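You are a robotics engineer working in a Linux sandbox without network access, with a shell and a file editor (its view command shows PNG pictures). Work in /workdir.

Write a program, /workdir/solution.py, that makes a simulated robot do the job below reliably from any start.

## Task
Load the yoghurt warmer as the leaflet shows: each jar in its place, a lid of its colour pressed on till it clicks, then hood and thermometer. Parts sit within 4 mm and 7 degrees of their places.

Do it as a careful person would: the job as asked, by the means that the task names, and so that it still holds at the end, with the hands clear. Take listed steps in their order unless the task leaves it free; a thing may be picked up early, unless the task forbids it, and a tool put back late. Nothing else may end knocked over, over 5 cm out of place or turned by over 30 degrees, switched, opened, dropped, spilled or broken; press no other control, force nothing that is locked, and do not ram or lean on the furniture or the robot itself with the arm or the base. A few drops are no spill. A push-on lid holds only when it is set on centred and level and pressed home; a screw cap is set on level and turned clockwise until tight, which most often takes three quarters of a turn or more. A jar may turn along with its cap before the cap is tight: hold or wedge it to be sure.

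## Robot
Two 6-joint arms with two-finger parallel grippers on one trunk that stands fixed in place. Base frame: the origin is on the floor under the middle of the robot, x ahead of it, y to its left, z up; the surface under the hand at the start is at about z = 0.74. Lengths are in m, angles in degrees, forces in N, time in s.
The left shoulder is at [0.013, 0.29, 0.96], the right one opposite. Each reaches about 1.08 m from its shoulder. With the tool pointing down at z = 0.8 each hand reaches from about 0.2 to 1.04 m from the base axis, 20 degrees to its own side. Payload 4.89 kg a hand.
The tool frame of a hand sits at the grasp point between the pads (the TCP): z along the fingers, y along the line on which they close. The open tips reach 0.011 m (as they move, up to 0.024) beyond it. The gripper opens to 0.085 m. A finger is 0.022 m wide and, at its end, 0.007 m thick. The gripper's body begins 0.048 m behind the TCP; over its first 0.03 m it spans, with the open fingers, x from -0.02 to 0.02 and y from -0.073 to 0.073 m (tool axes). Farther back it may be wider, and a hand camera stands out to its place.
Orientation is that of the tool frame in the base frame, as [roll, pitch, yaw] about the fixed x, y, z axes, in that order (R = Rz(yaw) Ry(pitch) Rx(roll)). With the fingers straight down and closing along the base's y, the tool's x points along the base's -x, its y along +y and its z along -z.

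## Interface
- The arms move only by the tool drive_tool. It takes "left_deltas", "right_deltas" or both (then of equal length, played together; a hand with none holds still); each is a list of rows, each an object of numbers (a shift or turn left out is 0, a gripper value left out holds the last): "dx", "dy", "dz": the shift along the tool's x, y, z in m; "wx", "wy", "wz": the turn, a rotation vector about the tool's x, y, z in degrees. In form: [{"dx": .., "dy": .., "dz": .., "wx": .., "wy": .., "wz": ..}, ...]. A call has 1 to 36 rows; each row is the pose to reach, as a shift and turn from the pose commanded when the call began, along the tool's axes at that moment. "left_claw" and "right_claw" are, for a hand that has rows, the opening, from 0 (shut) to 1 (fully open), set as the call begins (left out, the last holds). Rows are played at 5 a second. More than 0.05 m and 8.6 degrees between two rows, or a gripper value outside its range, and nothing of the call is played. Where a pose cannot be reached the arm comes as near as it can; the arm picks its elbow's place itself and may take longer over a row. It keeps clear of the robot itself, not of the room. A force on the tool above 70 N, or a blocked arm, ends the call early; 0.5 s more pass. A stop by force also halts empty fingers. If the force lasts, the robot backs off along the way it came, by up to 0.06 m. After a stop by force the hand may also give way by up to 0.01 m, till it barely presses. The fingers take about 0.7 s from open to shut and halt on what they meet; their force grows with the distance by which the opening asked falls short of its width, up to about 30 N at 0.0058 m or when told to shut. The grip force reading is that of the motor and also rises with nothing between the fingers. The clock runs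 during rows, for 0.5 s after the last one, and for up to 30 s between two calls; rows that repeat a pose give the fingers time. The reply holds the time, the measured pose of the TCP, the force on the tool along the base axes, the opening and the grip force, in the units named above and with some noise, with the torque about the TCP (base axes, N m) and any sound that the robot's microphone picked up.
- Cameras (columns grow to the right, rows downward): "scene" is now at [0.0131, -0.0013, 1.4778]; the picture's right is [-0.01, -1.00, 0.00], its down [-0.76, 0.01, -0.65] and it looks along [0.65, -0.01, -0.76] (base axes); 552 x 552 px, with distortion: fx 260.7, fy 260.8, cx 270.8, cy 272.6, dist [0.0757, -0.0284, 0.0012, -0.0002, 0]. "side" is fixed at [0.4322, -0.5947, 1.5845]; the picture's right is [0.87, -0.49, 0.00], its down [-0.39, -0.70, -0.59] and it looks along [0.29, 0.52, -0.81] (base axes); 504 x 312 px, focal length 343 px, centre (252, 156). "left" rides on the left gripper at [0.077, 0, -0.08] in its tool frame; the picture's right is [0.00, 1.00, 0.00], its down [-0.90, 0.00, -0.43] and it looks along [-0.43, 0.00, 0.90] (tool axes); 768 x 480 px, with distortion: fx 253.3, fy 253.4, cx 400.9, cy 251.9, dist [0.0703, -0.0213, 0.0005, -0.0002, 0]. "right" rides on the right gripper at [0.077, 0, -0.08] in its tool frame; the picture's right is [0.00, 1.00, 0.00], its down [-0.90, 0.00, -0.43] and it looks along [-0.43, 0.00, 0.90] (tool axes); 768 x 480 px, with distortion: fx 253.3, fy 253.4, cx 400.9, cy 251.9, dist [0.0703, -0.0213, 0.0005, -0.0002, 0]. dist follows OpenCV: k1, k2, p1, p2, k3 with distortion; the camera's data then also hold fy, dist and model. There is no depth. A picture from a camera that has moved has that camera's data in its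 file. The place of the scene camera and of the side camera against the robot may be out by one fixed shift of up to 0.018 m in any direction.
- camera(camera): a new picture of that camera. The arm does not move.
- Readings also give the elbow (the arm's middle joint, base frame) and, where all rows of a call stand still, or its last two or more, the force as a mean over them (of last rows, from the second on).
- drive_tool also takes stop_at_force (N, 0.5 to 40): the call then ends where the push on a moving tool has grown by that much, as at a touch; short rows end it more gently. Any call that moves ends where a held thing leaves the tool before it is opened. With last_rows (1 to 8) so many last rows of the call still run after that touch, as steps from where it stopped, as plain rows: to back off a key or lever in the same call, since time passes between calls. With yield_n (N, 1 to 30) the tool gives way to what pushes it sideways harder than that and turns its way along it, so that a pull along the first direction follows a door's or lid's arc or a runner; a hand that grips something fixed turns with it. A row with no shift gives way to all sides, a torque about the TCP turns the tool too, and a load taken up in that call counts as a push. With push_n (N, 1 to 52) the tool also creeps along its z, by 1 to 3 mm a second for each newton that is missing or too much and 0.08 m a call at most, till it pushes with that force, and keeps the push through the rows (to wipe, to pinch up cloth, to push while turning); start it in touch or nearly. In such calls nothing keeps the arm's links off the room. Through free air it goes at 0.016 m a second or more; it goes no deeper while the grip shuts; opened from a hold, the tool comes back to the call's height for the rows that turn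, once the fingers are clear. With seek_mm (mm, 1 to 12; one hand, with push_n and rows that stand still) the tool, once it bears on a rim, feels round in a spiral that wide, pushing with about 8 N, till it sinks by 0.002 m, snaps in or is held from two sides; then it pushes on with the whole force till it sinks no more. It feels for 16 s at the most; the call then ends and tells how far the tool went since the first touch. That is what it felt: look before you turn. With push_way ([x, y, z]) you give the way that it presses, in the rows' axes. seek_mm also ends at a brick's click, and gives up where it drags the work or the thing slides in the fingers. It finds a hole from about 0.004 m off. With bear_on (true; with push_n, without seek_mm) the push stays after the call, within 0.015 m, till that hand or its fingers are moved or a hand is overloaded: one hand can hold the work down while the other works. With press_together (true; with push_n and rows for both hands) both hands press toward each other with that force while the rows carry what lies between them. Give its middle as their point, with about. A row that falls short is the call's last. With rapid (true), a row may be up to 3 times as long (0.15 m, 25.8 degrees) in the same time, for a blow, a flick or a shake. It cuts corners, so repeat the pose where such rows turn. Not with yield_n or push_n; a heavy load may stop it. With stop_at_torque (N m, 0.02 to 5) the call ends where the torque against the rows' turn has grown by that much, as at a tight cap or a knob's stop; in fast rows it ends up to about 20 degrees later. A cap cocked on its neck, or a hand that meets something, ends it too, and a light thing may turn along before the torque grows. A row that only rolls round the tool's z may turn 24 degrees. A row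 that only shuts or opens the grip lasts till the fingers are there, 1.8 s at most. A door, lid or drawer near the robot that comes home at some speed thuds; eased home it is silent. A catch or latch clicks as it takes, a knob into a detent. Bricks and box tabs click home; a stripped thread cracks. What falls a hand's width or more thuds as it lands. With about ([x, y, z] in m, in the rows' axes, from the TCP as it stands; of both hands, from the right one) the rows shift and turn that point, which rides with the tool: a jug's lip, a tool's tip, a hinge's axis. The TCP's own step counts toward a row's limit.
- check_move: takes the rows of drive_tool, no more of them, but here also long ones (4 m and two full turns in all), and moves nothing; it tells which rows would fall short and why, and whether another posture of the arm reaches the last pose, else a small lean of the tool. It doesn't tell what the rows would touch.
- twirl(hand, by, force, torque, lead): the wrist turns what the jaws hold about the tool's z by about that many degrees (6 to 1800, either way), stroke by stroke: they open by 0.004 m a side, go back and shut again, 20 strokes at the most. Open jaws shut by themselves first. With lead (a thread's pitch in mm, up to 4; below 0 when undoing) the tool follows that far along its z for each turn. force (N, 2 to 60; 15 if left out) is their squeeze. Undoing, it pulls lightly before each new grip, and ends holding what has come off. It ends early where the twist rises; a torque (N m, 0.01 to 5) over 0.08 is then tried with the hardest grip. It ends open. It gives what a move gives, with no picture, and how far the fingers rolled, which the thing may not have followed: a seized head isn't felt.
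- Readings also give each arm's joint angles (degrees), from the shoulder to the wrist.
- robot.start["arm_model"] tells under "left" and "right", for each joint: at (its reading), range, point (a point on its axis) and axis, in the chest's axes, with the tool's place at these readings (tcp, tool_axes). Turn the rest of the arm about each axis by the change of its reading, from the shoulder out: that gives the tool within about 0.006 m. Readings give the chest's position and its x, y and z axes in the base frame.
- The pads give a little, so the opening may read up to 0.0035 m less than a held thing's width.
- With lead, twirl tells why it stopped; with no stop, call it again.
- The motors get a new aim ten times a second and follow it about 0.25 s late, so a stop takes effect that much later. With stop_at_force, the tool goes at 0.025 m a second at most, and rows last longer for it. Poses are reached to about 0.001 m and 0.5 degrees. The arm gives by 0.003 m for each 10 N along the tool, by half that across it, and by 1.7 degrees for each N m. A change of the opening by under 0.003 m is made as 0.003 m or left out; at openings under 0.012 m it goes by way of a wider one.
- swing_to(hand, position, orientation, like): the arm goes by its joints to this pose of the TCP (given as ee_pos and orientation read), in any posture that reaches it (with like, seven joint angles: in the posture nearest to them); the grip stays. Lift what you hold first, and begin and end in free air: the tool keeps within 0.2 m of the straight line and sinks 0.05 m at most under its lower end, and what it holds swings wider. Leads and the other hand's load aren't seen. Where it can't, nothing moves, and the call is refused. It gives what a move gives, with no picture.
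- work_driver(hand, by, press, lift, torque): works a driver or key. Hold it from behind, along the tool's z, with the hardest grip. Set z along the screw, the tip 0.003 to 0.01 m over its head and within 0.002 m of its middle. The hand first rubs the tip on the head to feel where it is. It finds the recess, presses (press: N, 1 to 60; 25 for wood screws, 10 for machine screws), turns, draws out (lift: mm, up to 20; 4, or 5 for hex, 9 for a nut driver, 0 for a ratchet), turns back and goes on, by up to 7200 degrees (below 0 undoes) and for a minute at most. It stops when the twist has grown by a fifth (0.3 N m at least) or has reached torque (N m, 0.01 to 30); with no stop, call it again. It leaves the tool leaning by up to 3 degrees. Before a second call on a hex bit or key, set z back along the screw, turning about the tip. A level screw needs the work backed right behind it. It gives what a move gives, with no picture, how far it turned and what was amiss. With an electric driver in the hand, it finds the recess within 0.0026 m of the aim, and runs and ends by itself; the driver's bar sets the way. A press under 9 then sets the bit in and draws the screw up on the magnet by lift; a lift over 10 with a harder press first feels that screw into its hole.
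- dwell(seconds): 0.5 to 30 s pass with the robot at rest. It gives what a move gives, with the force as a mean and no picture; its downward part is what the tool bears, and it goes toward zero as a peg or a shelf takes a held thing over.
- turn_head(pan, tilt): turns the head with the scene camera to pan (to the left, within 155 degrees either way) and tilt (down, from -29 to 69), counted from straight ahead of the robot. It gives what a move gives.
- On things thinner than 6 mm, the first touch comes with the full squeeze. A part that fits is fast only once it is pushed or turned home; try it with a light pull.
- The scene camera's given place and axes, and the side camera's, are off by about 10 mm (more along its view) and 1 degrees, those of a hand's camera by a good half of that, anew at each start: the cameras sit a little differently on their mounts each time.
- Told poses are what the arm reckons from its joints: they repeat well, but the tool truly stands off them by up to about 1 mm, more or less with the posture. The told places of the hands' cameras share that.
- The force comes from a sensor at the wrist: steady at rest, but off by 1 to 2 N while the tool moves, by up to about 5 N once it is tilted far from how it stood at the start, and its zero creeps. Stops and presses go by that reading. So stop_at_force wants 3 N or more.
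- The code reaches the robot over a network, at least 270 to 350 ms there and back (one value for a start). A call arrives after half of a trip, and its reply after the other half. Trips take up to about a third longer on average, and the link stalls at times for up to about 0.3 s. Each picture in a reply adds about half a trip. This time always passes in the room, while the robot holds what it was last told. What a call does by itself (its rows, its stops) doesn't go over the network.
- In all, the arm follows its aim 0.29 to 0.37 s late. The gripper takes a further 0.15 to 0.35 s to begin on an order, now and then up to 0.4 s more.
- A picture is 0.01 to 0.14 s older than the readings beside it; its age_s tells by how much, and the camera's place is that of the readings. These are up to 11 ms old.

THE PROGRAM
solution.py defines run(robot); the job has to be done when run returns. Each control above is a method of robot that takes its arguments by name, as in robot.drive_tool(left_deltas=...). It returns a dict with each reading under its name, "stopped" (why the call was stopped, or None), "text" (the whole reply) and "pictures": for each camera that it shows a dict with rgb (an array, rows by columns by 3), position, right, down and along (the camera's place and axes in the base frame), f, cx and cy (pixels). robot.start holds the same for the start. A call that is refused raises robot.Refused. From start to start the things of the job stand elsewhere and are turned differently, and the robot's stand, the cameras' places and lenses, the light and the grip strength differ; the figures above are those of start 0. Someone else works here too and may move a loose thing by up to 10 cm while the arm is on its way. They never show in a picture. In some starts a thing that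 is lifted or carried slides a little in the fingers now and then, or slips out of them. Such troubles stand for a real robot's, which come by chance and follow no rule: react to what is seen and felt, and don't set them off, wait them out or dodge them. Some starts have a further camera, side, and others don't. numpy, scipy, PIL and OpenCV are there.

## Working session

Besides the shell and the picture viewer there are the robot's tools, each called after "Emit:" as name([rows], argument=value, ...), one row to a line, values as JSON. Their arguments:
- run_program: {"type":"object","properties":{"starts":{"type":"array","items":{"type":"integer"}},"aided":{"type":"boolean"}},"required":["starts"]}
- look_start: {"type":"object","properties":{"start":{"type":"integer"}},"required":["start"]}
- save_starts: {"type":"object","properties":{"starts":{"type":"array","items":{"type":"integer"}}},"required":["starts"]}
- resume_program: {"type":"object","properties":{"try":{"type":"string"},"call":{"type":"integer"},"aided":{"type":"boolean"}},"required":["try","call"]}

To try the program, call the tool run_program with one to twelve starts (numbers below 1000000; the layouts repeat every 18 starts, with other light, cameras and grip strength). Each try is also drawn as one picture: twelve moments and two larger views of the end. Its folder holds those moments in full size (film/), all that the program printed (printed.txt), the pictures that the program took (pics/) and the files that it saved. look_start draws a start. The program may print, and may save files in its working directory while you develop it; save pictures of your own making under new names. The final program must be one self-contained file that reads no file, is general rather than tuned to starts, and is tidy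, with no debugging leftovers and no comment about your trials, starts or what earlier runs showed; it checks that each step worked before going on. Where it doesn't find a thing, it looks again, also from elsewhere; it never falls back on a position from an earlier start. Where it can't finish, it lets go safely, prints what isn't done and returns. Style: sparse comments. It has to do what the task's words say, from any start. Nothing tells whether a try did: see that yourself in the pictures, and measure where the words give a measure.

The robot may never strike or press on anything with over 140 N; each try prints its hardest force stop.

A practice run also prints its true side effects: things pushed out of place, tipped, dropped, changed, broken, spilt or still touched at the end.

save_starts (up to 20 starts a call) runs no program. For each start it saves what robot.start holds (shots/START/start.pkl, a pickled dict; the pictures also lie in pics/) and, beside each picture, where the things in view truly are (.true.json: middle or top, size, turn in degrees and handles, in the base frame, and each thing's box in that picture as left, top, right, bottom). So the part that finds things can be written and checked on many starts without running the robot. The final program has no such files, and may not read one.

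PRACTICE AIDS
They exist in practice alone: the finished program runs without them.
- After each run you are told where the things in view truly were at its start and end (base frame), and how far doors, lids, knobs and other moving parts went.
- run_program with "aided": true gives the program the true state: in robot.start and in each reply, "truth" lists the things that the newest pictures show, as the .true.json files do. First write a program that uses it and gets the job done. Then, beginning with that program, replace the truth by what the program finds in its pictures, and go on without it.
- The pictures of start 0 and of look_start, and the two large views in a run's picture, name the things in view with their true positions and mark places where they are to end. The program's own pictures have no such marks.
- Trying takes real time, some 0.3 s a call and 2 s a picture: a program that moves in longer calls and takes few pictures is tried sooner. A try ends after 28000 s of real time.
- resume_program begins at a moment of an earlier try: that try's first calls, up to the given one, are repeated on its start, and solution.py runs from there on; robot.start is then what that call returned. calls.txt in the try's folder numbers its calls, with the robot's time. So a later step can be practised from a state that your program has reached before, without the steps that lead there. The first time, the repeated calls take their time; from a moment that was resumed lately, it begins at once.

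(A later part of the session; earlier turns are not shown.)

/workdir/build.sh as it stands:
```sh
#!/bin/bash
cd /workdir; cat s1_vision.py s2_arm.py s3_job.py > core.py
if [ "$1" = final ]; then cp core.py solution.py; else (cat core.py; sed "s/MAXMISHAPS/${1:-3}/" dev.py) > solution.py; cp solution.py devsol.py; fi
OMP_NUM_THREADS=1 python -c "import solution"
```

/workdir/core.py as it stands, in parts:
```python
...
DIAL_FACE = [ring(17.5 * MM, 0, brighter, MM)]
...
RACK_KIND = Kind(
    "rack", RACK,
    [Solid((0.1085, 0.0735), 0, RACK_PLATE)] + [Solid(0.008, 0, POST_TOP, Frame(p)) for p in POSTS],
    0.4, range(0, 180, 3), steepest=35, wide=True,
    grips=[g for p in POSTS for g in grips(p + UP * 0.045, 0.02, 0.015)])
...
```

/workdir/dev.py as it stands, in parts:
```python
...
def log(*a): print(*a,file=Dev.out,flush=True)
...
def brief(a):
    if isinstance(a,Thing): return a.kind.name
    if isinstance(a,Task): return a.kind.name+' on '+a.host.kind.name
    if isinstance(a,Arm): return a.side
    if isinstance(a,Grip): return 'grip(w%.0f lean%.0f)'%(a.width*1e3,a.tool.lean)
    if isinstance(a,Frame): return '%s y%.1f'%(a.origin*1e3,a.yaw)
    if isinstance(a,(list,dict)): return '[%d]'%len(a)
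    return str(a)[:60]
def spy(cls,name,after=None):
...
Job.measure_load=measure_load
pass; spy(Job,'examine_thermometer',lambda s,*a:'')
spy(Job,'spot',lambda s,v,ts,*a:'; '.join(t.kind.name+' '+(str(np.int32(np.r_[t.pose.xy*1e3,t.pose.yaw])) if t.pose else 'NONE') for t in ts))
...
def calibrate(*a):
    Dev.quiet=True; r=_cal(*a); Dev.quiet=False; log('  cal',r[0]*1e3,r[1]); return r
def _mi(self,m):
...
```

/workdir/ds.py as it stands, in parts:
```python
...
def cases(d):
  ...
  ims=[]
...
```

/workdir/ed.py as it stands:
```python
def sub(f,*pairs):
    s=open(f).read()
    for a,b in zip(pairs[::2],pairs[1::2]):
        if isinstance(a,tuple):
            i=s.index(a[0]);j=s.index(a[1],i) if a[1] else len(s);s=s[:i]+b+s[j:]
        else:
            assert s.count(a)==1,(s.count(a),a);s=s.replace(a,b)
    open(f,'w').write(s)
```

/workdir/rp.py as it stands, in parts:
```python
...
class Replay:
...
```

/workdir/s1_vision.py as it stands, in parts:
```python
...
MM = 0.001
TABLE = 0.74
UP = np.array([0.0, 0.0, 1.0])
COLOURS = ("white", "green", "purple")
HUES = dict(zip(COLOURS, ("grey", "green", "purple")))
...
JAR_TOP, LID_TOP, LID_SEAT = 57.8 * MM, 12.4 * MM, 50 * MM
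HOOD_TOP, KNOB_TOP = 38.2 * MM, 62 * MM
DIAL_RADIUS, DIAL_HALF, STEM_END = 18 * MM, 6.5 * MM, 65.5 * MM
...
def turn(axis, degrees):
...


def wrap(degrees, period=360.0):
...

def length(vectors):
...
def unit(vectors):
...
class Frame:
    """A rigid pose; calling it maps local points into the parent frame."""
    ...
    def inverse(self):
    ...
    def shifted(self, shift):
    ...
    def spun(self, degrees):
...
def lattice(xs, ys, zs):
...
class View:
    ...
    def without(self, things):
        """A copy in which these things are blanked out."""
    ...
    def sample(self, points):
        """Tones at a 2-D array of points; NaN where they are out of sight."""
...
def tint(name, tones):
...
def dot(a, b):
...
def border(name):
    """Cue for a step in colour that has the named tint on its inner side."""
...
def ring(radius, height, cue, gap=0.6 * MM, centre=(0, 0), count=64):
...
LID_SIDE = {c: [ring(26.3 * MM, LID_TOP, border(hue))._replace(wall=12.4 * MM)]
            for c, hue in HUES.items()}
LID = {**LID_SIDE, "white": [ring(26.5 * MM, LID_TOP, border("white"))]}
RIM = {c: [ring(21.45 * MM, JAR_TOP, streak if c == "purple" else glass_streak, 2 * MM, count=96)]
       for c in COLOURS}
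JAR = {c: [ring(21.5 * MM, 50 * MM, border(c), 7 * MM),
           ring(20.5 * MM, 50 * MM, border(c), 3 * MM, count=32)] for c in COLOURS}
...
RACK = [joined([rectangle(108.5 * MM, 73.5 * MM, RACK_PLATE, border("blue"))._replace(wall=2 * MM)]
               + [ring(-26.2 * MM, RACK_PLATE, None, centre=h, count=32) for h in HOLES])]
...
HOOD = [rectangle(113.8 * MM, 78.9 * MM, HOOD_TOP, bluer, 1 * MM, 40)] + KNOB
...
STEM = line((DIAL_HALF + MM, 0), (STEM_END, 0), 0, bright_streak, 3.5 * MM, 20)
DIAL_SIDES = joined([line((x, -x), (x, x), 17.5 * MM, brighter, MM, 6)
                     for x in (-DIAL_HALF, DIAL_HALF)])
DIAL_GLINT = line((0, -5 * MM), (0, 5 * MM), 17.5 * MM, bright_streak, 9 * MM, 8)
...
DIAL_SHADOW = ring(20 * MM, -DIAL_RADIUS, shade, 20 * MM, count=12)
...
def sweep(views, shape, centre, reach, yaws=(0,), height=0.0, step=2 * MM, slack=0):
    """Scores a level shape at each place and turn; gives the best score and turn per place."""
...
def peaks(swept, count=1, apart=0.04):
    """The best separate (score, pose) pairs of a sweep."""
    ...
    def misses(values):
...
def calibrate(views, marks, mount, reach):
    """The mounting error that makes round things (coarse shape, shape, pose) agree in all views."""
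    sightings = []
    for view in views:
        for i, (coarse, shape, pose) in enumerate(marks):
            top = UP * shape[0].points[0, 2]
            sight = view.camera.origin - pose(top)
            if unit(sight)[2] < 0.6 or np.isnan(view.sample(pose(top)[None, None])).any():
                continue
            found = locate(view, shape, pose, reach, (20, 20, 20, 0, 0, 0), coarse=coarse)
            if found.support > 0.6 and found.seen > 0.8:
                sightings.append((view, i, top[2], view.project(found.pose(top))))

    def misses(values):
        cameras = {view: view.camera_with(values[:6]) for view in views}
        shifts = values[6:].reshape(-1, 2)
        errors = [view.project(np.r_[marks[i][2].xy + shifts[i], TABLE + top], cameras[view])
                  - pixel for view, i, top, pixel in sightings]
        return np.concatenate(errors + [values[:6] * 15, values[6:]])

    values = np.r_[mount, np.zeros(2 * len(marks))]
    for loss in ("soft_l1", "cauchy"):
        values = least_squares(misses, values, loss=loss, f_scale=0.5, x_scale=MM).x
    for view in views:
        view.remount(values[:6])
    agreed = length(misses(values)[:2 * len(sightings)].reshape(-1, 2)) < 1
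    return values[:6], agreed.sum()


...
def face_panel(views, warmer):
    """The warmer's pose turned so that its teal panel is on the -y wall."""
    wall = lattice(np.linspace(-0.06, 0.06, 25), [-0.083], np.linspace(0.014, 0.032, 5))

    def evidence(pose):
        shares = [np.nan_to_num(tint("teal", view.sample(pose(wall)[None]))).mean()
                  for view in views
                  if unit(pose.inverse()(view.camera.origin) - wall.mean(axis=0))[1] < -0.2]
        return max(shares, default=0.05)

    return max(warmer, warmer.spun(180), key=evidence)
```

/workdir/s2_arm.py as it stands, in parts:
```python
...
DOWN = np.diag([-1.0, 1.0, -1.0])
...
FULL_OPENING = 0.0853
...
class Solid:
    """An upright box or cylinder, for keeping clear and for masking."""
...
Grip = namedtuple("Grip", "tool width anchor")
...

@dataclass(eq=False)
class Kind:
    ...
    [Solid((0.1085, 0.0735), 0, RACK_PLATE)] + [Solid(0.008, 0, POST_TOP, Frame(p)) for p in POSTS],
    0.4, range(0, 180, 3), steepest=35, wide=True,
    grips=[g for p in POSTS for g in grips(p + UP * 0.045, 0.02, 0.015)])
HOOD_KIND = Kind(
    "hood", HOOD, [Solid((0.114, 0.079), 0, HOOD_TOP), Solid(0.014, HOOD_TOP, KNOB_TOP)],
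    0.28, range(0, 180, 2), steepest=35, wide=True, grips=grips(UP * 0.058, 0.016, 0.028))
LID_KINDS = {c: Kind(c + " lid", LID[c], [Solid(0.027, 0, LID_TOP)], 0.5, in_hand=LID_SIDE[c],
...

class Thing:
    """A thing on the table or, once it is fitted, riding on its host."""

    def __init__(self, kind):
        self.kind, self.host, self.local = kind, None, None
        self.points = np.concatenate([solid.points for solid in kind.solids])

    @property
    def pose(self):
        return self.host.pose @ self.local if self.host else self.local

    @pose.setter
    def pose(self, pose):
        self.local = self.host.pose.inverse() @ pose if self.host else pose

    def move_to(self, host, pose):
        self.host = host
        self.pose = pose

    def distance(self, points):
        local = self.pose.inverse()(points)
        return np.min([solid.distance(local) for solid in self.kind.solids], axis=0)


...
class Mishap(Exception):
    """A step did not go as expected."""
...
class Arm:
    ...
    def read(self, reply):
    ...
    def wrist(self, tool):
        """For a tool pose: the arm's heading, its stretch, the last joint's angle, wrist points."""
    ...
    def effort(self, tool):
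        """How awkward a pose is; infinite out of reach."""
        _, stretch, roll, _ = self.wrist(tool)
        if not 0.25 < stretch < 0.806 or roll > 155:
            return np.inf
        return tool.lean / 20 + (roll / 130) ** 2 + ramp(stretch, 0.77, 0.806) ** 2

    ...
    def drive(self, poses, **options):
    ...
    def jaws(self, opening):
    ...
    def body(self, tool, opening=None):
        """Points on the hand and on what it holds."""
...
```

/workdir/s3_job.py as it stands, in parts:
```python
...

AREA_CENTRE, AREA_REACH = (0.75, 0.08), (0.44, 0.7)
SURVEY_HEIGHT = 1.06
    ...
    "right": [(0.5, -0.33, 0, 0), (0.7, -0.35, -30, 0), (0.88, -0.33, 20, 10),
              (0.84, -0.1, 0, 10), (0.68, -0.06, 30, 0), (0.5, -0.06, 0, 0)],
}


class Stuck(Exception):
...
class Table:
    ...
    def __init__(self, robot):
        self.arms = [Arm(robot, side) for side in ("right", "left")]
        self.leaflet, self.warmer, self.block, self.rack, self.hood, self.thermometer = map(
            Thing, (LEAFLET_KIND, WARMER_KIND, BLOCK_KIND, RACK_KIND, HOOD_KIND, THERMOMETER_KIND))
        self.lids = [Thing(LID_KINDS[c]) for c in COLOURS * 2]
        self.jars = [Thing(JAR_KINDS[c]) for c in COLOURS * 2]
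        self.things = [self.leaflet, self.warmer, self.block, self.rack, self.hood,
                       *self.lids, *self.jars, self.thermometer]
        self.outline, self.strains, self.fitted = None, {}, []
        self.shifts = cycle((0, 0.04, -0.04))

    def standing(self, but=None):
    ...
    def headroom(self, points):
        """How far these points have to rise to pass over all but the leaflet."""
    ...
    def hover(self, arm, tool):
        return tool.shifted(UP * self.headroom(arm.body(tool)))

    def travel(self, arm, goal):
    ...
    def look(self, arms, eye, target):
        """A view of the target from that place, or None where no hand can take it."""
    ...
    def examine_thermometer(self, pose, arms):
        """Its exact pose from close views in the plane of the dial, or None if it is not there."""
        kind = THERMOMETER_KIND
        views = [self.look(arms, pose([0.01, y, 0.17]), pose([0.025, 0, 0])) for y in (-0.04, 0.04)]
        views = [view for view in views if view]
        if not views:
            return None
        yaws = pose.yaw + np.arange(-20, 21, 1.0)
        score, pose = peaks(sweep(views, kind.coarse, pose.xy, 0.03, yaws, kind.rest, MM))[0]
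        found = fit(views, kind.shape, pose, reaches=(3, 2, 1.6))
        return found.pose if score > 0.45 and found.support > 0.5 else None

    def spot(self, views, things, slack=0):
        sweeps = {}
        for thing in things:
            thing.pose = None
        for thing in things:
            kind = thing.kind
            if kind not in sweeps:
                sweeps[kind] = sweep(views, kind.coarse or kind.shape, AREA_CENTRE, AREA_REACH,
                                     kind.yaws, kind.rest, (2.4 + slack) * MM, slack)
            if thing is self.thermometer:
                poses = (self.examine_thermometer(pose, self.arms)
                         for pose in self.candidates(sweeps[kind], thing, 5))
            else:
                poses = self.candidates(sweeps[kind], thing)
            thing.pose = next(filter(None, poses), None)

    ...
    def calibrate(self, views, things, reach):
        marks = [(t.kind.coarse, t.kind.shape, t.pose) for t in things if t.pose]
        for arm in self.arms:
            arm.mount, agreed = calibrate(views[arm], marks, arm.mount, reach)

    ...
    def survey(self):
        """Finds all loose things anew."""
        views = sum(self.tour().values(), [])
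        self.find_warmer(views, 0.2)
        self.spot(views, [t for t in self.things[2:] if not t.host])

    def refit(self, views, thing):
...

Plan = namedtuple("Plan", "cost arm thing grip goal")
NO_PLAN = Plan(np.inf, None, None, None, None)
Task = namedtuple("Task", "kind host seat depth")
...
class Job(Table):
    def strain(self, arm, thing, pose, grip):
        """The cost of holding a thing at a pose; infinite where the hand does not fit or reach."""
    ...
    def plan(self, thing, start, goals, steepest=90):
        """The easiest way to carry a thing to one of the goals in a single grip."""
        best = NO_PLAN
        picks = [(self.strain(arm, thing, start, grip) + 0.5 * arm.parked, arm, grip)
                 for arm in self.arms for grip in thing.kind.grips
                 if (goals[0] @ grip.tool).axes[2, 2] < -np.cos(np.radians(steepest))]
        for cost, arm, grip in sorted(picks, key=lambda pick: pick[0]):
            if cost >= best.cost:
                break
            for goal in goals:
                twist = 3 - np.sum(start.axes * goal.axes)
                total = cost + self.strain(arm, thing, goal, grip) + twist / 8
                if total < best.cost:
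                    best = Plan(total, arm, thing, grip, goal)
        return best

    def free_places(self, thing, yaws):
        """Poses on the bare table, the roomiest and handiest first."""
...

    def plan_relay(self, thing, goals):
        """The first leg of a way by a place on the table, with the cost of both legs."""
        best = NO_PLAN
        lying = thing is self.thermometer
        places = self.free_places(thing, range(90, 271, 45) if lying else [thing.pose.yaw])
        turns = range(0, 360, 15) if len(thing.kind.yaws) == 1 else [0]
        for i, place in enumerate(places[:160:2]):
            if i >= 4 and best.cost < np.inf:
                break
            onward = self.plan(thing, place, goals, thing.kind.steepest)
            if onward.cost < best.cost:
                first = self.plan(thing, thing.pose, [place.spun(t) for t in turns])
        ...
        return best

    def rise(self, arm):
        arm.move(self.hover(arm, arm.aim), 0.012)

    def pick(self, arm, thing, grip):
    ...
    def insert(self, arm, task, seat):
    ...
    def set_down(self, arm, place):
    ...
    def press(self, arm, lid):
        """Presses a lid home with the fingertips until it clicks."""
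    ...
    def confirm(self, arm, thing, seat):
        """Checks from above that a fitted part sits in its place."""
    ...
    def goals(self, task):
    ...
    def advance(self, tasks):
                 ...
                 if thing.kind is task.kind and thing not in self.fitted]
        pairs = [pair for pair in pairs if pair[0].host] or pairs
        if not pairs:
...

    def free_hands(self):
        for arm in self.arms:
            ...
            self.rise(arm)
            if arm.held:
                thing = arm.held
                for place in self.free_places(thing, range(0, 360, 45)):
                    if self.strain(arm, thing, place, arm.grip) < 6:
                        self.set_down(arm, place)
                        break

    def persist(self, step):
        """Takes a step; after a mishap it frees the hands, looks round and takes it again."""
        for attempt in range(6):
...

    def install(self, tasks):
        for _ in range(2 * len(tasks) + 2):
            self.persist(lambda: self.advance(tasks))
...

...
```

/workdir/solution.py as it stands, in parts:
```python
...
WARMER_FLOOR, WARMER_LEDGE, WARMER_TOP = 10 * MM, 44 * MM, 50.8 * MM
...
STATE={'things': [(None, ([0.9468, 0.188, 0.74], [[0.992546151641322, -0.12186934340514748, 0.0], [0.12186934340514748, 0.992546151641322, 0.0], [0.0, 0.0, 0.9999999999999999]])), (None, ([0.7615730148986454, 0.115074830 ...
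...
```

```bash
cd /workdir && mkdir -p old/v16 && cp s?_*.py dev.py old/v16/ && python - <<'E'
from ed import sub
sub('s1_vision.py',
'''    agreed = length(misses(values)[:2 * len(sightings)].reshape(-1, 2)) < 1
    return values[:6], agreed.sum()
''','''    return values[:6]
''',
'''    return max(warmer, warmer.spun(180), key=evidence)
''','''    return max(warmer, warmer.spun(180), key=evidence)


# ---------------------------------------------------------------- finding fallen parts

# A crease lies on a body's outline wherever just one of its two faces looks at the camera.
Crease = namedtuple("Crease", "points first second cue gap backed")


def drum(radius, low, high, cue, gap=0.0):
    rim = ring(radius, 0, None, count=24)
    facets = [rim.normals @ turn("z", angle) for angle in (-7.5, 7.5)]
    parts = [(rim.points + UP * z, *facets) for z in np.arange(low + 3 * MM, high, 6 * MM)]
    if radius:
        parts += [(rim.points + UP * z, rim.normals, np.tile(cap, (24, 1)))
                  for z, cap in ((low, -UP), (high, UP))]
    return Crease(*map(np.concatenate, zip(*parts)), cue, gap, False)


def blade(edge, face=UP):
    """A flat edge as a crease that the body hides from behind."""
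    points, bevel = edge.points[::3], edge.normals[::3] / 50
    return Crease(points, bevel + face, bevel - face, edge.cue, edge.gap, True)


def leanings(most, step, spins=(0,)):
    angles = [(spin - way, lean, way) for lean in range(0, most + 1, step) for spin in spins
              for way in np.arange(0, 360, step / max(np.sin(np.radians(lean)), 0.01))]
    return Rotation.from_euler("zyz", angles, degrees=True).as_rotvec()


def blotches(views, hue, centre, reach, size):
    """Scores places in the space over the table by how surely all views show the hue there."""
    step = 5 * MM
    xs, ys = (np.arange(c - r, c + r, step) for c, r in zip(centre, reach))
    places = lattice(xs, ys, TABLE + np.arange(8, 120, 10) * MM)
    total, weights = 0, 0.02 * len(views)
    for view in views:
        share = np.concatenate([tint(hue, view.sample(strip[None])[0])
                                for strip in np.split(places, len(xs))])
        weight = unit(view.camera.origin - places)[:, 2] ** 4 * ~np.isnan(share)
        total, weights = total + weight * np.nan_to_num(share), weights + weight
    scores = (total / weights).reshape(len(xs), len(ys), -1) ** 3
    return cv2.GaussianBlur(scores, (0, 0), size / 6 / step).ravel(), places, np.zeros(len(places))


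def match(views, crease, origins, axes, gap):
    """For each pose, how well the crease's share of the outline shows in the views."""
    total, count = np.zeros((2, len(origins)))
    for view in views:
        eyes = np.einsum("ni,nij->nj", view.camera.origin - origins, axes)
        a, b = (eyes @ face.T - dot(crease.points, face) for face in (crease.first, crease.second))
        n, p = np.nonzero(a * b < 0)
        if not len(n):
            continue
        normals = unit(crease.first[p] * abs(b[n, p, None]) + crease.second[p] * abs(a[n, p, None]))
        probes = np.stack([crease.points[p] + normals * side * max(gap, crease.gap)
                           for side in (-1, 0, 1)], axis=1)
        tones = view.sample(probes @ axes[n].transpose(0, 2, 1) + origins[n, None])
        cue = np.where(crease.backed & (b[n, p] > 0), 0.1, crease.cue(*tones.transpose(1, 0, 2)))
        total += np.bincount(n, np.nan_to_num(cue * cue / (cue * cue + 0.03)), len(origins))
        count += np.bincount(n, 1 - 0.7 * np.isnan(cue), len(origins))
    return total / np.maximum(count, 1)


def tumble(views, creases, place, turns):
    """The best (score, pose) of a body near a place, climbing from each of these turns."""
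    middle = creases[0].points.mean(axis=0)
    size = np.mean([length(crease.points - middle).mean() for crease in creases])

    def poses(guesses):
        axes = Rotation.from_rotvec(guesses[:, 3:] / size).as_matrix()
        return guesses[:, :3] - axes @ middle, axes

    def winners(trials, gap):
        batches = map(poses, np.array_split(trials.reshape(-1, 6), trials.size // 1800 + 1))
        scores = np.hstack([[match(views, c, *batch, gap) for c in creases] for batch in batches])
        scores = np.average(scores, 0, [3, 2][:len(creases)]).reshape(len(trials), -1)
        order = np.argsort(-scores.max(axis=1))
        return trials[order, scores.argmax(axis=1)[order]], scores.max()

    offsets = lattice(*[np.arange(-24, 25, 8) * MM] * 3)
    starts = np.broadcast_arrays(place + offsets[length(offsets) < 0.026], turns[:, None] * size)
    guesses, score = winners(np.concatenate(starts, axis=-1), 7 * MM)
    moves = np.r_[np.zeros((1, 6)), np.eye(6), -np.eye(6)]
    for gap, keep in ((5 * MM, 120), (3 * MM, 60), (2 * MM, 20), (1.2 * MM, 6)):
        for stride in np.linspace(1, 0.3, 9) * gap:
            guesses, score = winners(guesses[:keep, None] + moves * stride, gap)
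    origins, axes = poses(guesses)
    return score, Frame(origins[0], axes[0])


def squared(pose, middle, rest_lean, former):
    """A round body's pose with y level, and with its axis upright or level where it nearly is."""
    x, y, z = pose.axes[:, 2]
    lean = np.degrees(np.arctan2(np.hypot(x, y), z))
    if abs(wrap(lean, 90)) < 7:
        lean = 90 * round(lean / 90)
    if lean % 180 == 0:
        x, y, _ = np.cross(former.axes[:, 1], UP)
    axes = turn("yz", [lean - rest_lean, np.degrees(np.arctan2(y, x))])
    return Frame(pose(middle) - axes @ middle, axes)
''')
sub('s2_arm.py',
('@dataclass(eq=False)','POSTS = '),
'''def regrips(stance, found):
    """Grips laid out for a part in that stance, in the part's own frame."""
    back = stance.inverse()
    return [Grip(back @ grip.tool, grip.width, back(grip.anchor)) for grip in found]


def on_side(radius, top):
    return Frame([-top / 2, 0, radius], turn("y", 90))


def round_grips(height, depth, radius, top):
    """Grips across a round part that stands upright, lies on its side or stands on its head."""
    anchor, width, tilts = UP * height, 2 * radius, range(-42, 43, 14)
    return (grips(anchor, depth, width)
            + regrips(on_side(radius, top), grips(UP * radius, 0.014, width, (0, 180), tilts))
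            + regrips(Frame(UP * top, DOWN), grips(anchor, depth, width, (0, 180), tilts)))


@dataclass(eq=False)
class Kind:
    name: str
    shape: list
    solids: list
    least: float            # the sweep score from which it counts as seen
    yaws: range = range(1)  # the turns that look different
    coarse: list = None
    in_hand: list = None
    hue: str = None
    creases: list = None
    grips: list = None
    rest: float = 0.0       # height of its origin when it lies on the table
    rest_lean: float = 0.0  # how far the z axis of its creases then leans
    on_side: Frame = None
    steepest: float = 25.0  # how far the hand may lean while fitting it
    wide: bool = False


''',
'''    0.4, range(0, 180, 3), steepest=35, wide=True,
''','''    0.4, range(0, 180, 3), steepest=35, wide=True, hue="blue", creases=[blade(RACK[0])],
''',
('    0.28, range(0, 180, 2), steepest=35','class Thing'),
'''    0.28, range(0, 180, 2), steepest=35, wide=True, grips=grips(UP * 0.058, 0.016, 0.028),
    hue="teal", creases=[drum(13.4 * MM, HOOD_TOP, KNOB_TOP, border("teal")), blade(HOOD[0])])
LID_KINDS = {c: Kind(
    c + " lid", LID[c], [Solid(LID_RADIUS, 0, LID_TOP)], 0.5, in_hand=LID_SIDE[c], hue=c,
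    creases=[drum(26.5 * MM, 0, LID_TOP, border(hue)), blade(ring(-22.5 * MM, 0, brighter), -UP)],
    on_side=on_side(LID_RADIUS, LID_TOP),
    grips=(round_grips(0.012, 0.01, LID_RADIUS, LID_TOP)
           + regrips(on_side(LID_RADIUS, LID_TOP), grips(UP * 0.048, 0.009, LID_TOP, (90, 270)))))
    for c, hue in HUES.items()}
JAR_KINDS = {c: Kind(
    c + " jar", RIM[c], [Solid(JAR_RADIUS, 0, JAR_TOP)], 0.45, coarse=JAR[c], hue=c,
    creases=[drum(22.6 * MM, MM, 46 * MM, border(hue), 2.5 * MM), blade(RIM[c][0])],
    on_side=on_side(JAR_RADIUS, JAR_TOP), grips=round_grips(0.042, 0.014, JAR_RADIUS, JAR_TOP))
    for c, hue in HUES.items()}
THERMOMETER_KIND = Kind(
    "thermometer", [STEM, DIAL_SIDES],
    [Solid(radius, -DIAL_HALF, end, Frame([0, 0, 0], turn("y", 90)))
     for radius, end in ((DIAL_RADIUS, DIAL_HALF), (2.5 * MM, STEM_END))],
    0.2, range(0, 360, 4), [STEM, DIAL_GLINT, DIAL_SHADOW], rest=DIAL_RADIUS, rest_lean=90,
    steepest=50, hue="white",
    creases=[drum(DIAL_RADIUS, -DIAL_HALF, DIAL_HALF, border("grey")),
             drum(0, DIAL_HALF, STEM_END, streak, 4 * MM)],
    grips=(grips(np.zeros(3), 0.013, 0.036, (180,), (-45,))
           + grips(np.zeros(3), 0.013, 0.036, (0, 180), (0, 15, -15, 30, -30))
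           + [grip for aside in (0, -0.009, 0.009) for grip in
              grips(np.array([0, aside, 0.014]), 0.009, 0.015, (90, 270), (0, 15, -15, 30, -30))]
           + regrips(Frame([0, 0, 0], turn("y", -90)),
                     grips(UP * DIAL_HALF, 0.0105, 0.036, (0, 180), (42, -42)))))


''',
'''    def move_to(self, host, pose):
''','''    @property
    def upset(self):
        return self.pose.axes[2, 2] < np.cos(np.radians(4))

    @property
    def middle(self):
        return self.kind.creases[0].points.mean(axis=0)

    def move_to(self, host, pose):
''',
'''        _, stretch, roll, _ = self.wrist(tool)
        if not''','''        if tool.axes[2, 2] > -0.5 or abs(tool.axes[2, 1]) > 0.4:
            return np.inf
        _, stretch, roll, _ = self.wrist(tool)
        if not''')
sub('s3_job.py',
'''              (0.84, -0.1, 0, 10), (0.68, -0.06, 30, 0), (0.5, -0.06, 0, 0)],
}
''','''              (0.84, -0.1, 0, 10), (0.68, -0.06, 30, 0), (0.5, -0.06, 0, 0)],
}
ALL_ROUND = [(0, 0, 0.2), (0, -0.11, 0.17), (-0.11, 0, 0.17), (0, 0.11, 0.17), (0.09, 0, 0.17)]
''',
'''        self.shifts = cycle''','''        self.wanted, self.doubtful = None, set()
        self.shifts = cycle''',
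'''        return tool.shifted(UP * self.headroom(arm.body(tool)))
''','''        """The tool pose drawn up in the plane of the pads until hand and load are clear."""
        way = UP - tool.axes[:, 1] * tool.axes[2, 1]
        return tool.shifted(way / way[2] * self.headroom(arm.body(tool)))
''',
'''        yaws = pose.yaw + np.arange(-20, 21, 1.0)
        score, pose = peaks(sweep(views, kind.coarse, pose.xy, 0.03, yaws, kind.rest, MM))[0]
''','''        yaws, height = pose.yaw + np.arange(-20, 21, 1.0), pose.origin[2] - TABLE
        score, pose = peaks(sweep(views, kind.coarse, pose.xy, 0.03, yaws, height, MM))[0]
''',
'''    def spot(self, views''','''    def examine(self, thing, place):
        """The (score, pose) of a part that lies any way up near a place; no pose if it doesn't."""
        kind, arm = thing.kind, min(self.arms, key=lambda arm: length(arm.shoulder - place))
        views = list(filter(None, [self.look([arm], place + eye, place) for eye in ALL_ROUND]))
        turns = leanings(26, 13, range(0, 180, 9)) if kind.wide else leanings(180, 20)
        score, pose = tumble(views, kind.creases, place, turns)
        former = thing.pose or pose
        if not kind.wide:
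            pose = squared(pose, thing.middle, kind.rest_lean, former)
        elif pose.axes[:, 0] @ former.axes[:, 0] < 0:
            pose = pose @ Frame([0, 0, 0], turn("z", 180))
        height = pose(thing.points)[:, 2].min() - TABLE
        taken = self.gap(pose([thing.middle]) + UP * 5 * MM, thing) == 0
        if score < 0.45 or height < -8 * MM or taken:
            return 0, None
        return score, pose.shifted(-UP * height) if height < 3 * MM else pose

    def rummage(self, views, thing):
        """Looks for a part that may have fallen, wherever its colour shows unaccounted for."""
        kind = thing.kind
        alike = [t for t in self.standing(thing) if t.kind is kind
                 or t.kind is LID_KINDS.get(kind.hue) and thing is not self.thermometer]
        swept = blotches([view.without([self.leaflet, *alike]) for view in views], kind.hue,
                         AREA_CENTRE, AREA_REACH, np.ptp(kind.creases[0].points[:, 1]))
        places = [thing.pose(thing.middle)] if thing.pose else []
        places += [pose.origin for _, pose in peaks(swept, 12, 0.05)
                   if self.gap(pose([UP * 8 * MM]), thing) > 0]
        findings = [(0, None)]
        for place in places[:5]:
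            if findings[-1][0] < 0.55:
                findings.append(self.examine(thing, place))
        thing.pose = max(findings, key=lambda finding: finding[0])[1]

    def spot(self, views''',
'arm.mount, agreed = ','arm.mount = ',
'''        self.spot(views, [t for t in self.things[2:] if not t.host])
''','''        loose = [thing for thing in self.things[2:] if not thing.host]
        self.spot(views, loose)
        self.doubtful.add(self.wanted)
        for thing in loose:
            if thing.kind in self.doubtful:
                self.rummage(views, thing)
''',
'''"cost arm thing grip goal")
NO_PLAN = Plan(np.inf, None, None, None, None)''','''"cost arm thing grip start goal", defaults=[None] * 5)
NO_PLAN = Plan(np.inf)''',
'best = Plan(total, arm, thing, grip, goal)','best = Plan(total, arm, thing, grip, start, goal)',
('        best = NO_PLAN\n        lying =','    def rise('),
'''        best, kind = NO_PLAN, thing.kind
        yaws = range(90, 271, 45) if thing is self.thermometer else [thing.pose.yaw]
        on_end = thing.upset and (thing.pose @ thing.kind.solids[0].frame).lean < 1
        starts = [thing.pose.spun(t) for t in range(0, 360, 30 if on_end else 360)]
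        for i, place in enumerate(self.free_places(thing, yaws)[:160:2]):
            if i >= 4 and best.cost < np.inf:
                break
            upright, sides = self.stances(thing, place)
            last = self.plan(thing, place, goals, kind.steepest).cost
            ways = [(upright, last)] + [([side], self.plan(thing, side, upright).cost + last)
                                        for side in sides if thing.upset]
            for (stops, onward), start in product(ways, starts):
                first = self.plan(thing, start, stops) if onward < best.cost else NO_PLAN
                if first.cost + onward < best.cost:
                    best = first._replace(cost=first.cost + onward)
        return best

''',
'''    def plan_relay(self, thing, goals):
        """The first leg of a way by a place on the table, with the cost of both legs."""
''','''    def stances(self, thing, place):
        """The poses in which a part can be put down there: right way up, and on its side."""
        if not thing.kind.on_side:
            return [place], []
        upright = [place.spun(t) for t in range(0, 360, 15)]
        return upright, [pose @ thing.kind.on_side for pose in upright[::3]]

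    def plan_relay(self, thing, goals):
        """The first leg of a way by a place on the table, with the cost of all legs."""
''',
'''        if thing is self.thermometer:
            pose = self.examine_thermometer(thing.pose, [arm])
''','''        if thing.upset:
            _, pose = self.examine(thing, thing.pose(thing.middle))
            if pose and self.strain(arm, thing, pose, grip) == np.inf:
                pose = None
        elif thing is self.thermometer:
            pose = self.examine_thermometer(thing.pose, [arm])
''',
('        pairs = [pair for pair in pairs if pair[0].host]','    def free_hands'),
'''        pairs = [(thing, task) for thing, task in pairs if thing.upset
                 or thing.pose.origin[2] > TABLE + thing.kind.rest + 4 * MM] or pairs
        self.wanted = (pairs[0][1] if pairs else tasks[0]).kind
        if not pairs:
            raise Mishap(f"no {self.wanted.name} is in sight")
        ways = [(self.plan(thing, thing.pose, self.goals(task), task.kind.steepest), task)
                for thing, task in pairs if not thing.upset] or [(NO_PLAN, tasks[0])]
        plan, task = min(ways, key=lambda way: way[0].cost - 20 * self.goals(way[1])[0].origin[0])
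        if plan.cost > 9:
            for thing, some in dict(pairs).items():
                relay = self.plan_relay(thing, self.goals(some))
                if relay.cost < plan.cost:
                    plan, task = relay, None
        _, arm, thing, grip, start, goal = plan
        if not thing:
            raise Mishap(f"no hand can take the {self.wanted.name}")
        self.wanted, thing.pose = thing.kind, start
        self.pick(arm, thing, grip)
        if not task:
            self.set_down(arm, goal)
            return
        seat = task.host.pose.inverse() @ goal
        self.insert(arm, task, seat)
        if thing in self.lids:
            self.press(arm, thing)
        else:
            self.confirm(arm, thing, seat)
        self.fitted.append(thing)
        tasks.remove(task)

''',
('            if arm.held:\n                thing = arm.held','    def persist'),
'''            if arm.held:
                poses = (pose for place in self.free_places(arm.held, range(0, 360, 45))[:400]
                         for pose in sum(self.stances(arm.held, place), []))
                pose = next((p for p in poses if self.strain(arm, arm.held, p, arm.grip) < 7), None)
                if not pose:
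                    raise Mishap(f"there is no room to put the {arm.held.kind.name} down")
                self.set_down(arm, pose)

''')
sub('dev.py',"log('  cal',r[0]*1e3,r[1])","log('  cal',r*1e3)",
"pass; spy(","spy(Job,'rummage'); spy(Job,'examine',lambda s,t,p:'%s at %s'%(t.kind.name,p*1e3)); spy(",
"    if isinstance(a,Frame): return '%s y%.1f'%(a.origin*1e3,a.yaw)\n","    if isinstance(a,Frame): return '%s y%.1f'%(a.origin*1e3,a.yaw)+(' tilt%.0f'%np.degrees(np.arccos(max(a.axes[2,2],-1))) if a.axes[2,2]<.999 else '')\n    if type(a) is tuple: return '%.2f %s'%(a[0],brief(a[1]))\n")
E
./build.sh 7
cat > t24.py <<'E'
"""seed ranks"""
from ds import *
for d in ('017_start40','018_start37','019_start38','020_start41'):
    r,tour,C=cases(d);W=[r.view(n) for n in tour]
    S=eval(re.search(r'^STATE=(.*)$',open(r.d+'/solution.py').read(),re.M).group(1))
    j=Job(rp.Replay(r.d))
    for t,(h,l) in zip(j.things,S['things']): t.host=None if h is None else j.things[h];t.local=l and Frame(l[0],np.array(l[1]))
    todo=[]
    for t,ns in C:
        k=t['name'].split()[-1];p=np.array(t['centre']);V=[r.view(n) for n in ns[:1]]
        tones=np.concatenate([v.sample((p+lattice(*[[-.005,0,.005]]*3))[None]) for v in V]);c=max(COLOURS,key=lambda c:np.nanmean(tint(HUES[c],tones))-.3*(c=='white'))
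        th=[x for x in j.things if x.kind.name in(k,c+' '+k) and not x.host and x not in [a for a,_ in todo]][0]
        if k=='thermometer': p=p+(-UP*.03 if t['tilt']>170 else turn('z',t['yaw']+90)@[-.029,0,.007])
        if k=='hood': p=p+UP*.019
        th.pose=Frame(p-th.middle,turn('z',t['yaw']));todo.append((th,p))
    for th,p in todo:
        seen=[];old=th.pose;th.pose=None
        j.examine=lambda t,pl:(seen.append(pl),(0,None))[1]
        j.rummage(W,th);th.pose=old
        print(d,th.kind.name,[int(length(s-p)*1e3) for s in seen])
E
OMP_NUM_THREADS=1 python t24.py
```

```text
Traceback (most recent call last):
  File "<string>", line 1, in <module>
    import solution
  File "/workdir/solution.py", line 695, in <module>
    c + " lid", LID[c], [Solid(LID_RADIUS, 0, LID_TOP)], 0.5, in_hand=LID_SIDE[c], hue=c,
                               ^^^^^^^^^^
NameError: name 'LID_RADIUS' is not defined. Did you mean: 'DIAL_RADIUS'?
Traceback (most recent call last):
  File "/workdir/t24.py", line 2, in <module>
    from ds import *
  File "/workdir/ds.py", line 1, in <module>
    from pv import *
  File "/workdir/pv.py", line 2, in <module>
    from core import *
  File "/workdir/core.py", line 695, in <module>
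    c + " lid", LID[c], [Solid(LID_RADIUS, 0, LID_TOP)], 0.5, in_hand=LID_SIDE[c], hue=c,
                               ^^^^^^^^^^
NameError: name 'LID_RADIUS' is not defined. Did you mean: 'DIAL_RADIUS'?
```

```bash
cd /workdir && python - <<'E'
from ed import sub
sub('s1_vision.py','HOOD_TOP, KNOB_TOP = ','JAR_RADIUS, LID_RADIUS = 25 * MM, 27 * MM\nHOOD_TOP, KNOB_TOP = ')
sub('s3_job.py','range(2 * len(tasks) + 2)','range(2 * len(tasks) + 8)')
E
./build.sh 7; OMP_NUM_THREADS=1 python t24.py
```

```text
017_start40 thermometer [443, 283, 238, 454, 196]
017_start40 green lid [1, 401, 53, 356, 335]
017_start40 green lid [4, 337, 292, 273, 49]
017_start40 white jar [13, 95, 174, 64, 118]
017_start40 white jar [19, 101, 176, 226, 68]
017_start40 white lid [3, 217, 145, 168, 266]
017_start40 purple lid [2, 287, 232, 52, 123]
017_start40 white lid [10, 253, 162, 203, 303]
017_start40 purple lid [4, 326, 120, 51, 142]
017_start40 green jar [21, 29, 69, 120, 73]
017_start40 purple jar [16, 45, 94, 34, 52]
018_start37 thermometer [716, 336, 175, 5, 158]
018_start37 green lid [3, 555, 53, 535, 179]
018_start37 white lid [6, 257, 257, 312, 276]
018_start37 white jar [11, 304, 310, 368, 335]
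018_start37 purple lid [7, 52, 238, 244, 245]
018_start37 white jar [19, 390, 396, 460, 422]
018_start37 purple jar [31, 25, 77, 97, 30]
018_start37 purple lid [7, 49, 159, 141, 141]
018_start37 green jar [16, 38, 57, 105, 38]
018_start37 green lid [8, 328, 54, 281, 316]
018_start37 white lid [3, 618, 624, 683, 646]
018_start37 purple jar [29, 23, 92, 182, 40]
019_start38 rack [39, 38, 86, 89, 67]
019_start38 thermometer [623, 599, 144, 581, 320]
019_start38 hood [2, 171, 121, 57, 49]
020_start41 hood [7, 179, 54, 214, 139]
020_start41 thermometer [324, 199, 376, 392, 385]
```

```bash
cd /workdir && cat > t25.py <<'E'
from ds import *
for d in ('017_start40','018_start37','019_start38','020_start41'):
    r,tour,C=cases(d);W=[r.view(n) for n in tour]
    for t,ns in C:
        p=np.array(t['centre'])
        if 'dial' in t['name']:
            p=p+(-UP*.03 if t['tilt']>170 else turn('z',t['yaw']+90)@[-.029,0,.007])
            for name,sh,h in ([('face',DIAL_FACE,p[2]-TABLE+.0065),('face3',[ring(17.5*MM,0,border('white'),3*MM,count=32)],p[2]-TABLE+.0065)] if t['tilt']>170 else [('lying',THERMOMETER_KIND.coarse,.018),('face3',[ring(17.5*MM,0,border('white'),3*MM,count=32)],.013)]):
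                print(d,name,[(round(float(s),2),int(length(q.xy-p[:2])*1e3)) for s,q in peaks(sweep(W,sh,AREA_CENTRE,AREA_REACH,range(0,360,4) if name=='lying' else [0],h,2.4*MM),5)])
        if 'rack' in t['name']:
            V=[r.view(n) for n in ns]
            for size in (.147,.25):
              for s,q in peaks(blotches(W,'blue',AREA_CENTRE,AREA_REACH,size),2,.05):
                s,P=tumble(V,RACK_KIND.creases,q.origin,leanings(26, 13, range(0, 180, 9)));print(size,(q.origin-p)*1e3,s,(P(UP*.029)-p)*1e3)
E
OMP_NUM_THREADS=1 python t25.py
```

```text
017_start40 face [(0.57, 344), (0.48, 372), (0.46, 0), (0.4, 315), (0.37, 393)]
017_start40 face3 [(0.69, 343), (0.53, 373), (0.31, 2), (0.29, 209), (0.29, 81)]
018_start37 face [(0.62, 505), (0.57, 1), (0.44, 400), (0.42, 341), (0.4, 415)]
018_start37 face3 [(0.74, 505), (0.54, 1), (0.49, 400), (0.35, 324), (0.35, 338)]
0.147 [ 27. -28.  -5.] 0.807215793083071 [ 0.2 -0.9  0.3]
0.147 [-23.  27. -15.] 0.8060117331774977 [ 0.3 -0.3  0.7]
0.25 [ 17. -13.  -5.] 0.8096596056970412 [ 0.3 -0.7  0.6]
0.25 [-18.  22. -15.] 0.8076154897776805 [ 0.2 -0.6  0.5]
019_start38 face [(0.59, 0), (0.41, 506), (0.38, 380), (0.36, 616), (0.3, 481)]
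019_start38 face3 [(0.4, 626), (0.38, 505), (0.37, 382), (0.35, 0), (0.28, 390)]
020_start41 lying [(0.5, 2), (0.36, 136), (0.36, 297), (0.34, 197), (0.34, 238)]
020_start41 face3 [(0.3, 362), (0.29, 581), (0.23, 373), (0.18, 493), (0.18, 438)]
```

```bash
cd /workdir && python - <<'E'
from ed import sub
sub('s3_job.py',
('    def rummage(','        findings = [(0, None)]'),
'''    def hints(self, views, thing):
        """Places where a part may have fallen, the likeliest first."""
        kind = thing.kind
        alike = [t for t in self.standing(thing) if t.kind in (kind, LID_KINDS.get(kind.hue))]
        views = [view.without([self.leaflet, *alike]) for view in views]
        if kind.hue:
            swept = blotches(views, kind.hue, *AREA, np.ptp(kind.creases[0].points[:, 1]))
        else:
            looks = (DIAL_FACE, [0], 2 * DIAL_HALF), (kind.coarse, kind.yaws, kind.rest)
            sweeps = [sweep(views, shape, *AREA, yaws, base + height, 2.4 * MM)
                      for shape, yaws, height in looks for base in (0, WARMER_LEDGE + HOOD_TOP)]
            swept = map(np.concatenate, zip(*sweeps))
        return [pose.origin for _, pose in peaks(swept, 12, 0.05)
                if self.gap(pose([UP * 8 * MM]), thing) > 0]

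    def rummage(self, views, thing):
        """Looks closely for a part that may have fallen."""
        places = ([thing.pose(thing.middle)] if thing.pose else []) + self.hints(views, thing)
''',
'AREA_CENTRE, AREA_REACH = (0.75, 0.08), (0.44, 0.7)','AREA = (0.75, 0.08), (0.44, 0.7)  # middle and half size of what the arms can reach',
'''                sweeps[kind] = sweep(views, kind.coarse or kind.shape, AREA_CENTRE, AREA_REACH,
                                     kind.yaws, kind.rest, (2.4 + slack) * MM, slack)''',
'''                sweeps[kind] = sweep(views, kind.coarse or kind.shape, *AREA, kind.yaws, kind.rest,
                                     (2.4 + slack) * MM, slack)''')
sub('s2_arm.py','    steepest=50, hue="white",\n','    steepest=50,\n')
E
cat > inject.py <<'E'

_follow=Arm.follow;_pk=Job.pick
class Inj: left=None; rng=None; last=False; n=0
def pick(s,arm,thing,grip):
    Inj.left=None
    if Inj.rng is None: Inj.rng=np.random.default_rng(int(s.warmer.pose.origin[0]*1e6))
    upset=thing.upset
    _pk(s,arm,thing,grip)
    p=ODDS[thing.kind.name.split()[-1]]
    if not upset and thing.kind not in s.doubtful and Inj.n<MOST and Inj.rng.random()<p:
        Inj.left=int(Inj.rng.uniform(0,1.15)*length(arm.aim.xy-s.warmer.pose.xy)/.025)
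Job.pick=pick
def follow(s,poses):
    if s.held and Inj.left is not None:
        k=Inj.left
        if k<len(poses):
            Inj.left=None;Inj.n+=1
            if k: _follow(s,poses[:k])
            log('INJECT',s.held.kind.name)
            s.drive((poses[k:]+poses[-1:]*4)[:5],**{s.side+'_claw':(s.grip.width+.008)/FULL_OPENING});s.jaws(s.grip.width-12*MM)
        else: Inj.left-=len(poses)
    return _follow(s,poses)
Arm.follow=follow
E
cat > inj.sh <<'E'
#!/bin/bash
cd /workdir; ./build.sh 14; echo "ODDS=dict($1);MOST=${2:-4}" >> solution.py; cat inject.py >> solution.py
E
chmod +x inj.sh; ./inj.sh "rack=.35,jar=.25,lid=.3,hood=.5,thermometer=.7" 4
```

```text
(no output)
```

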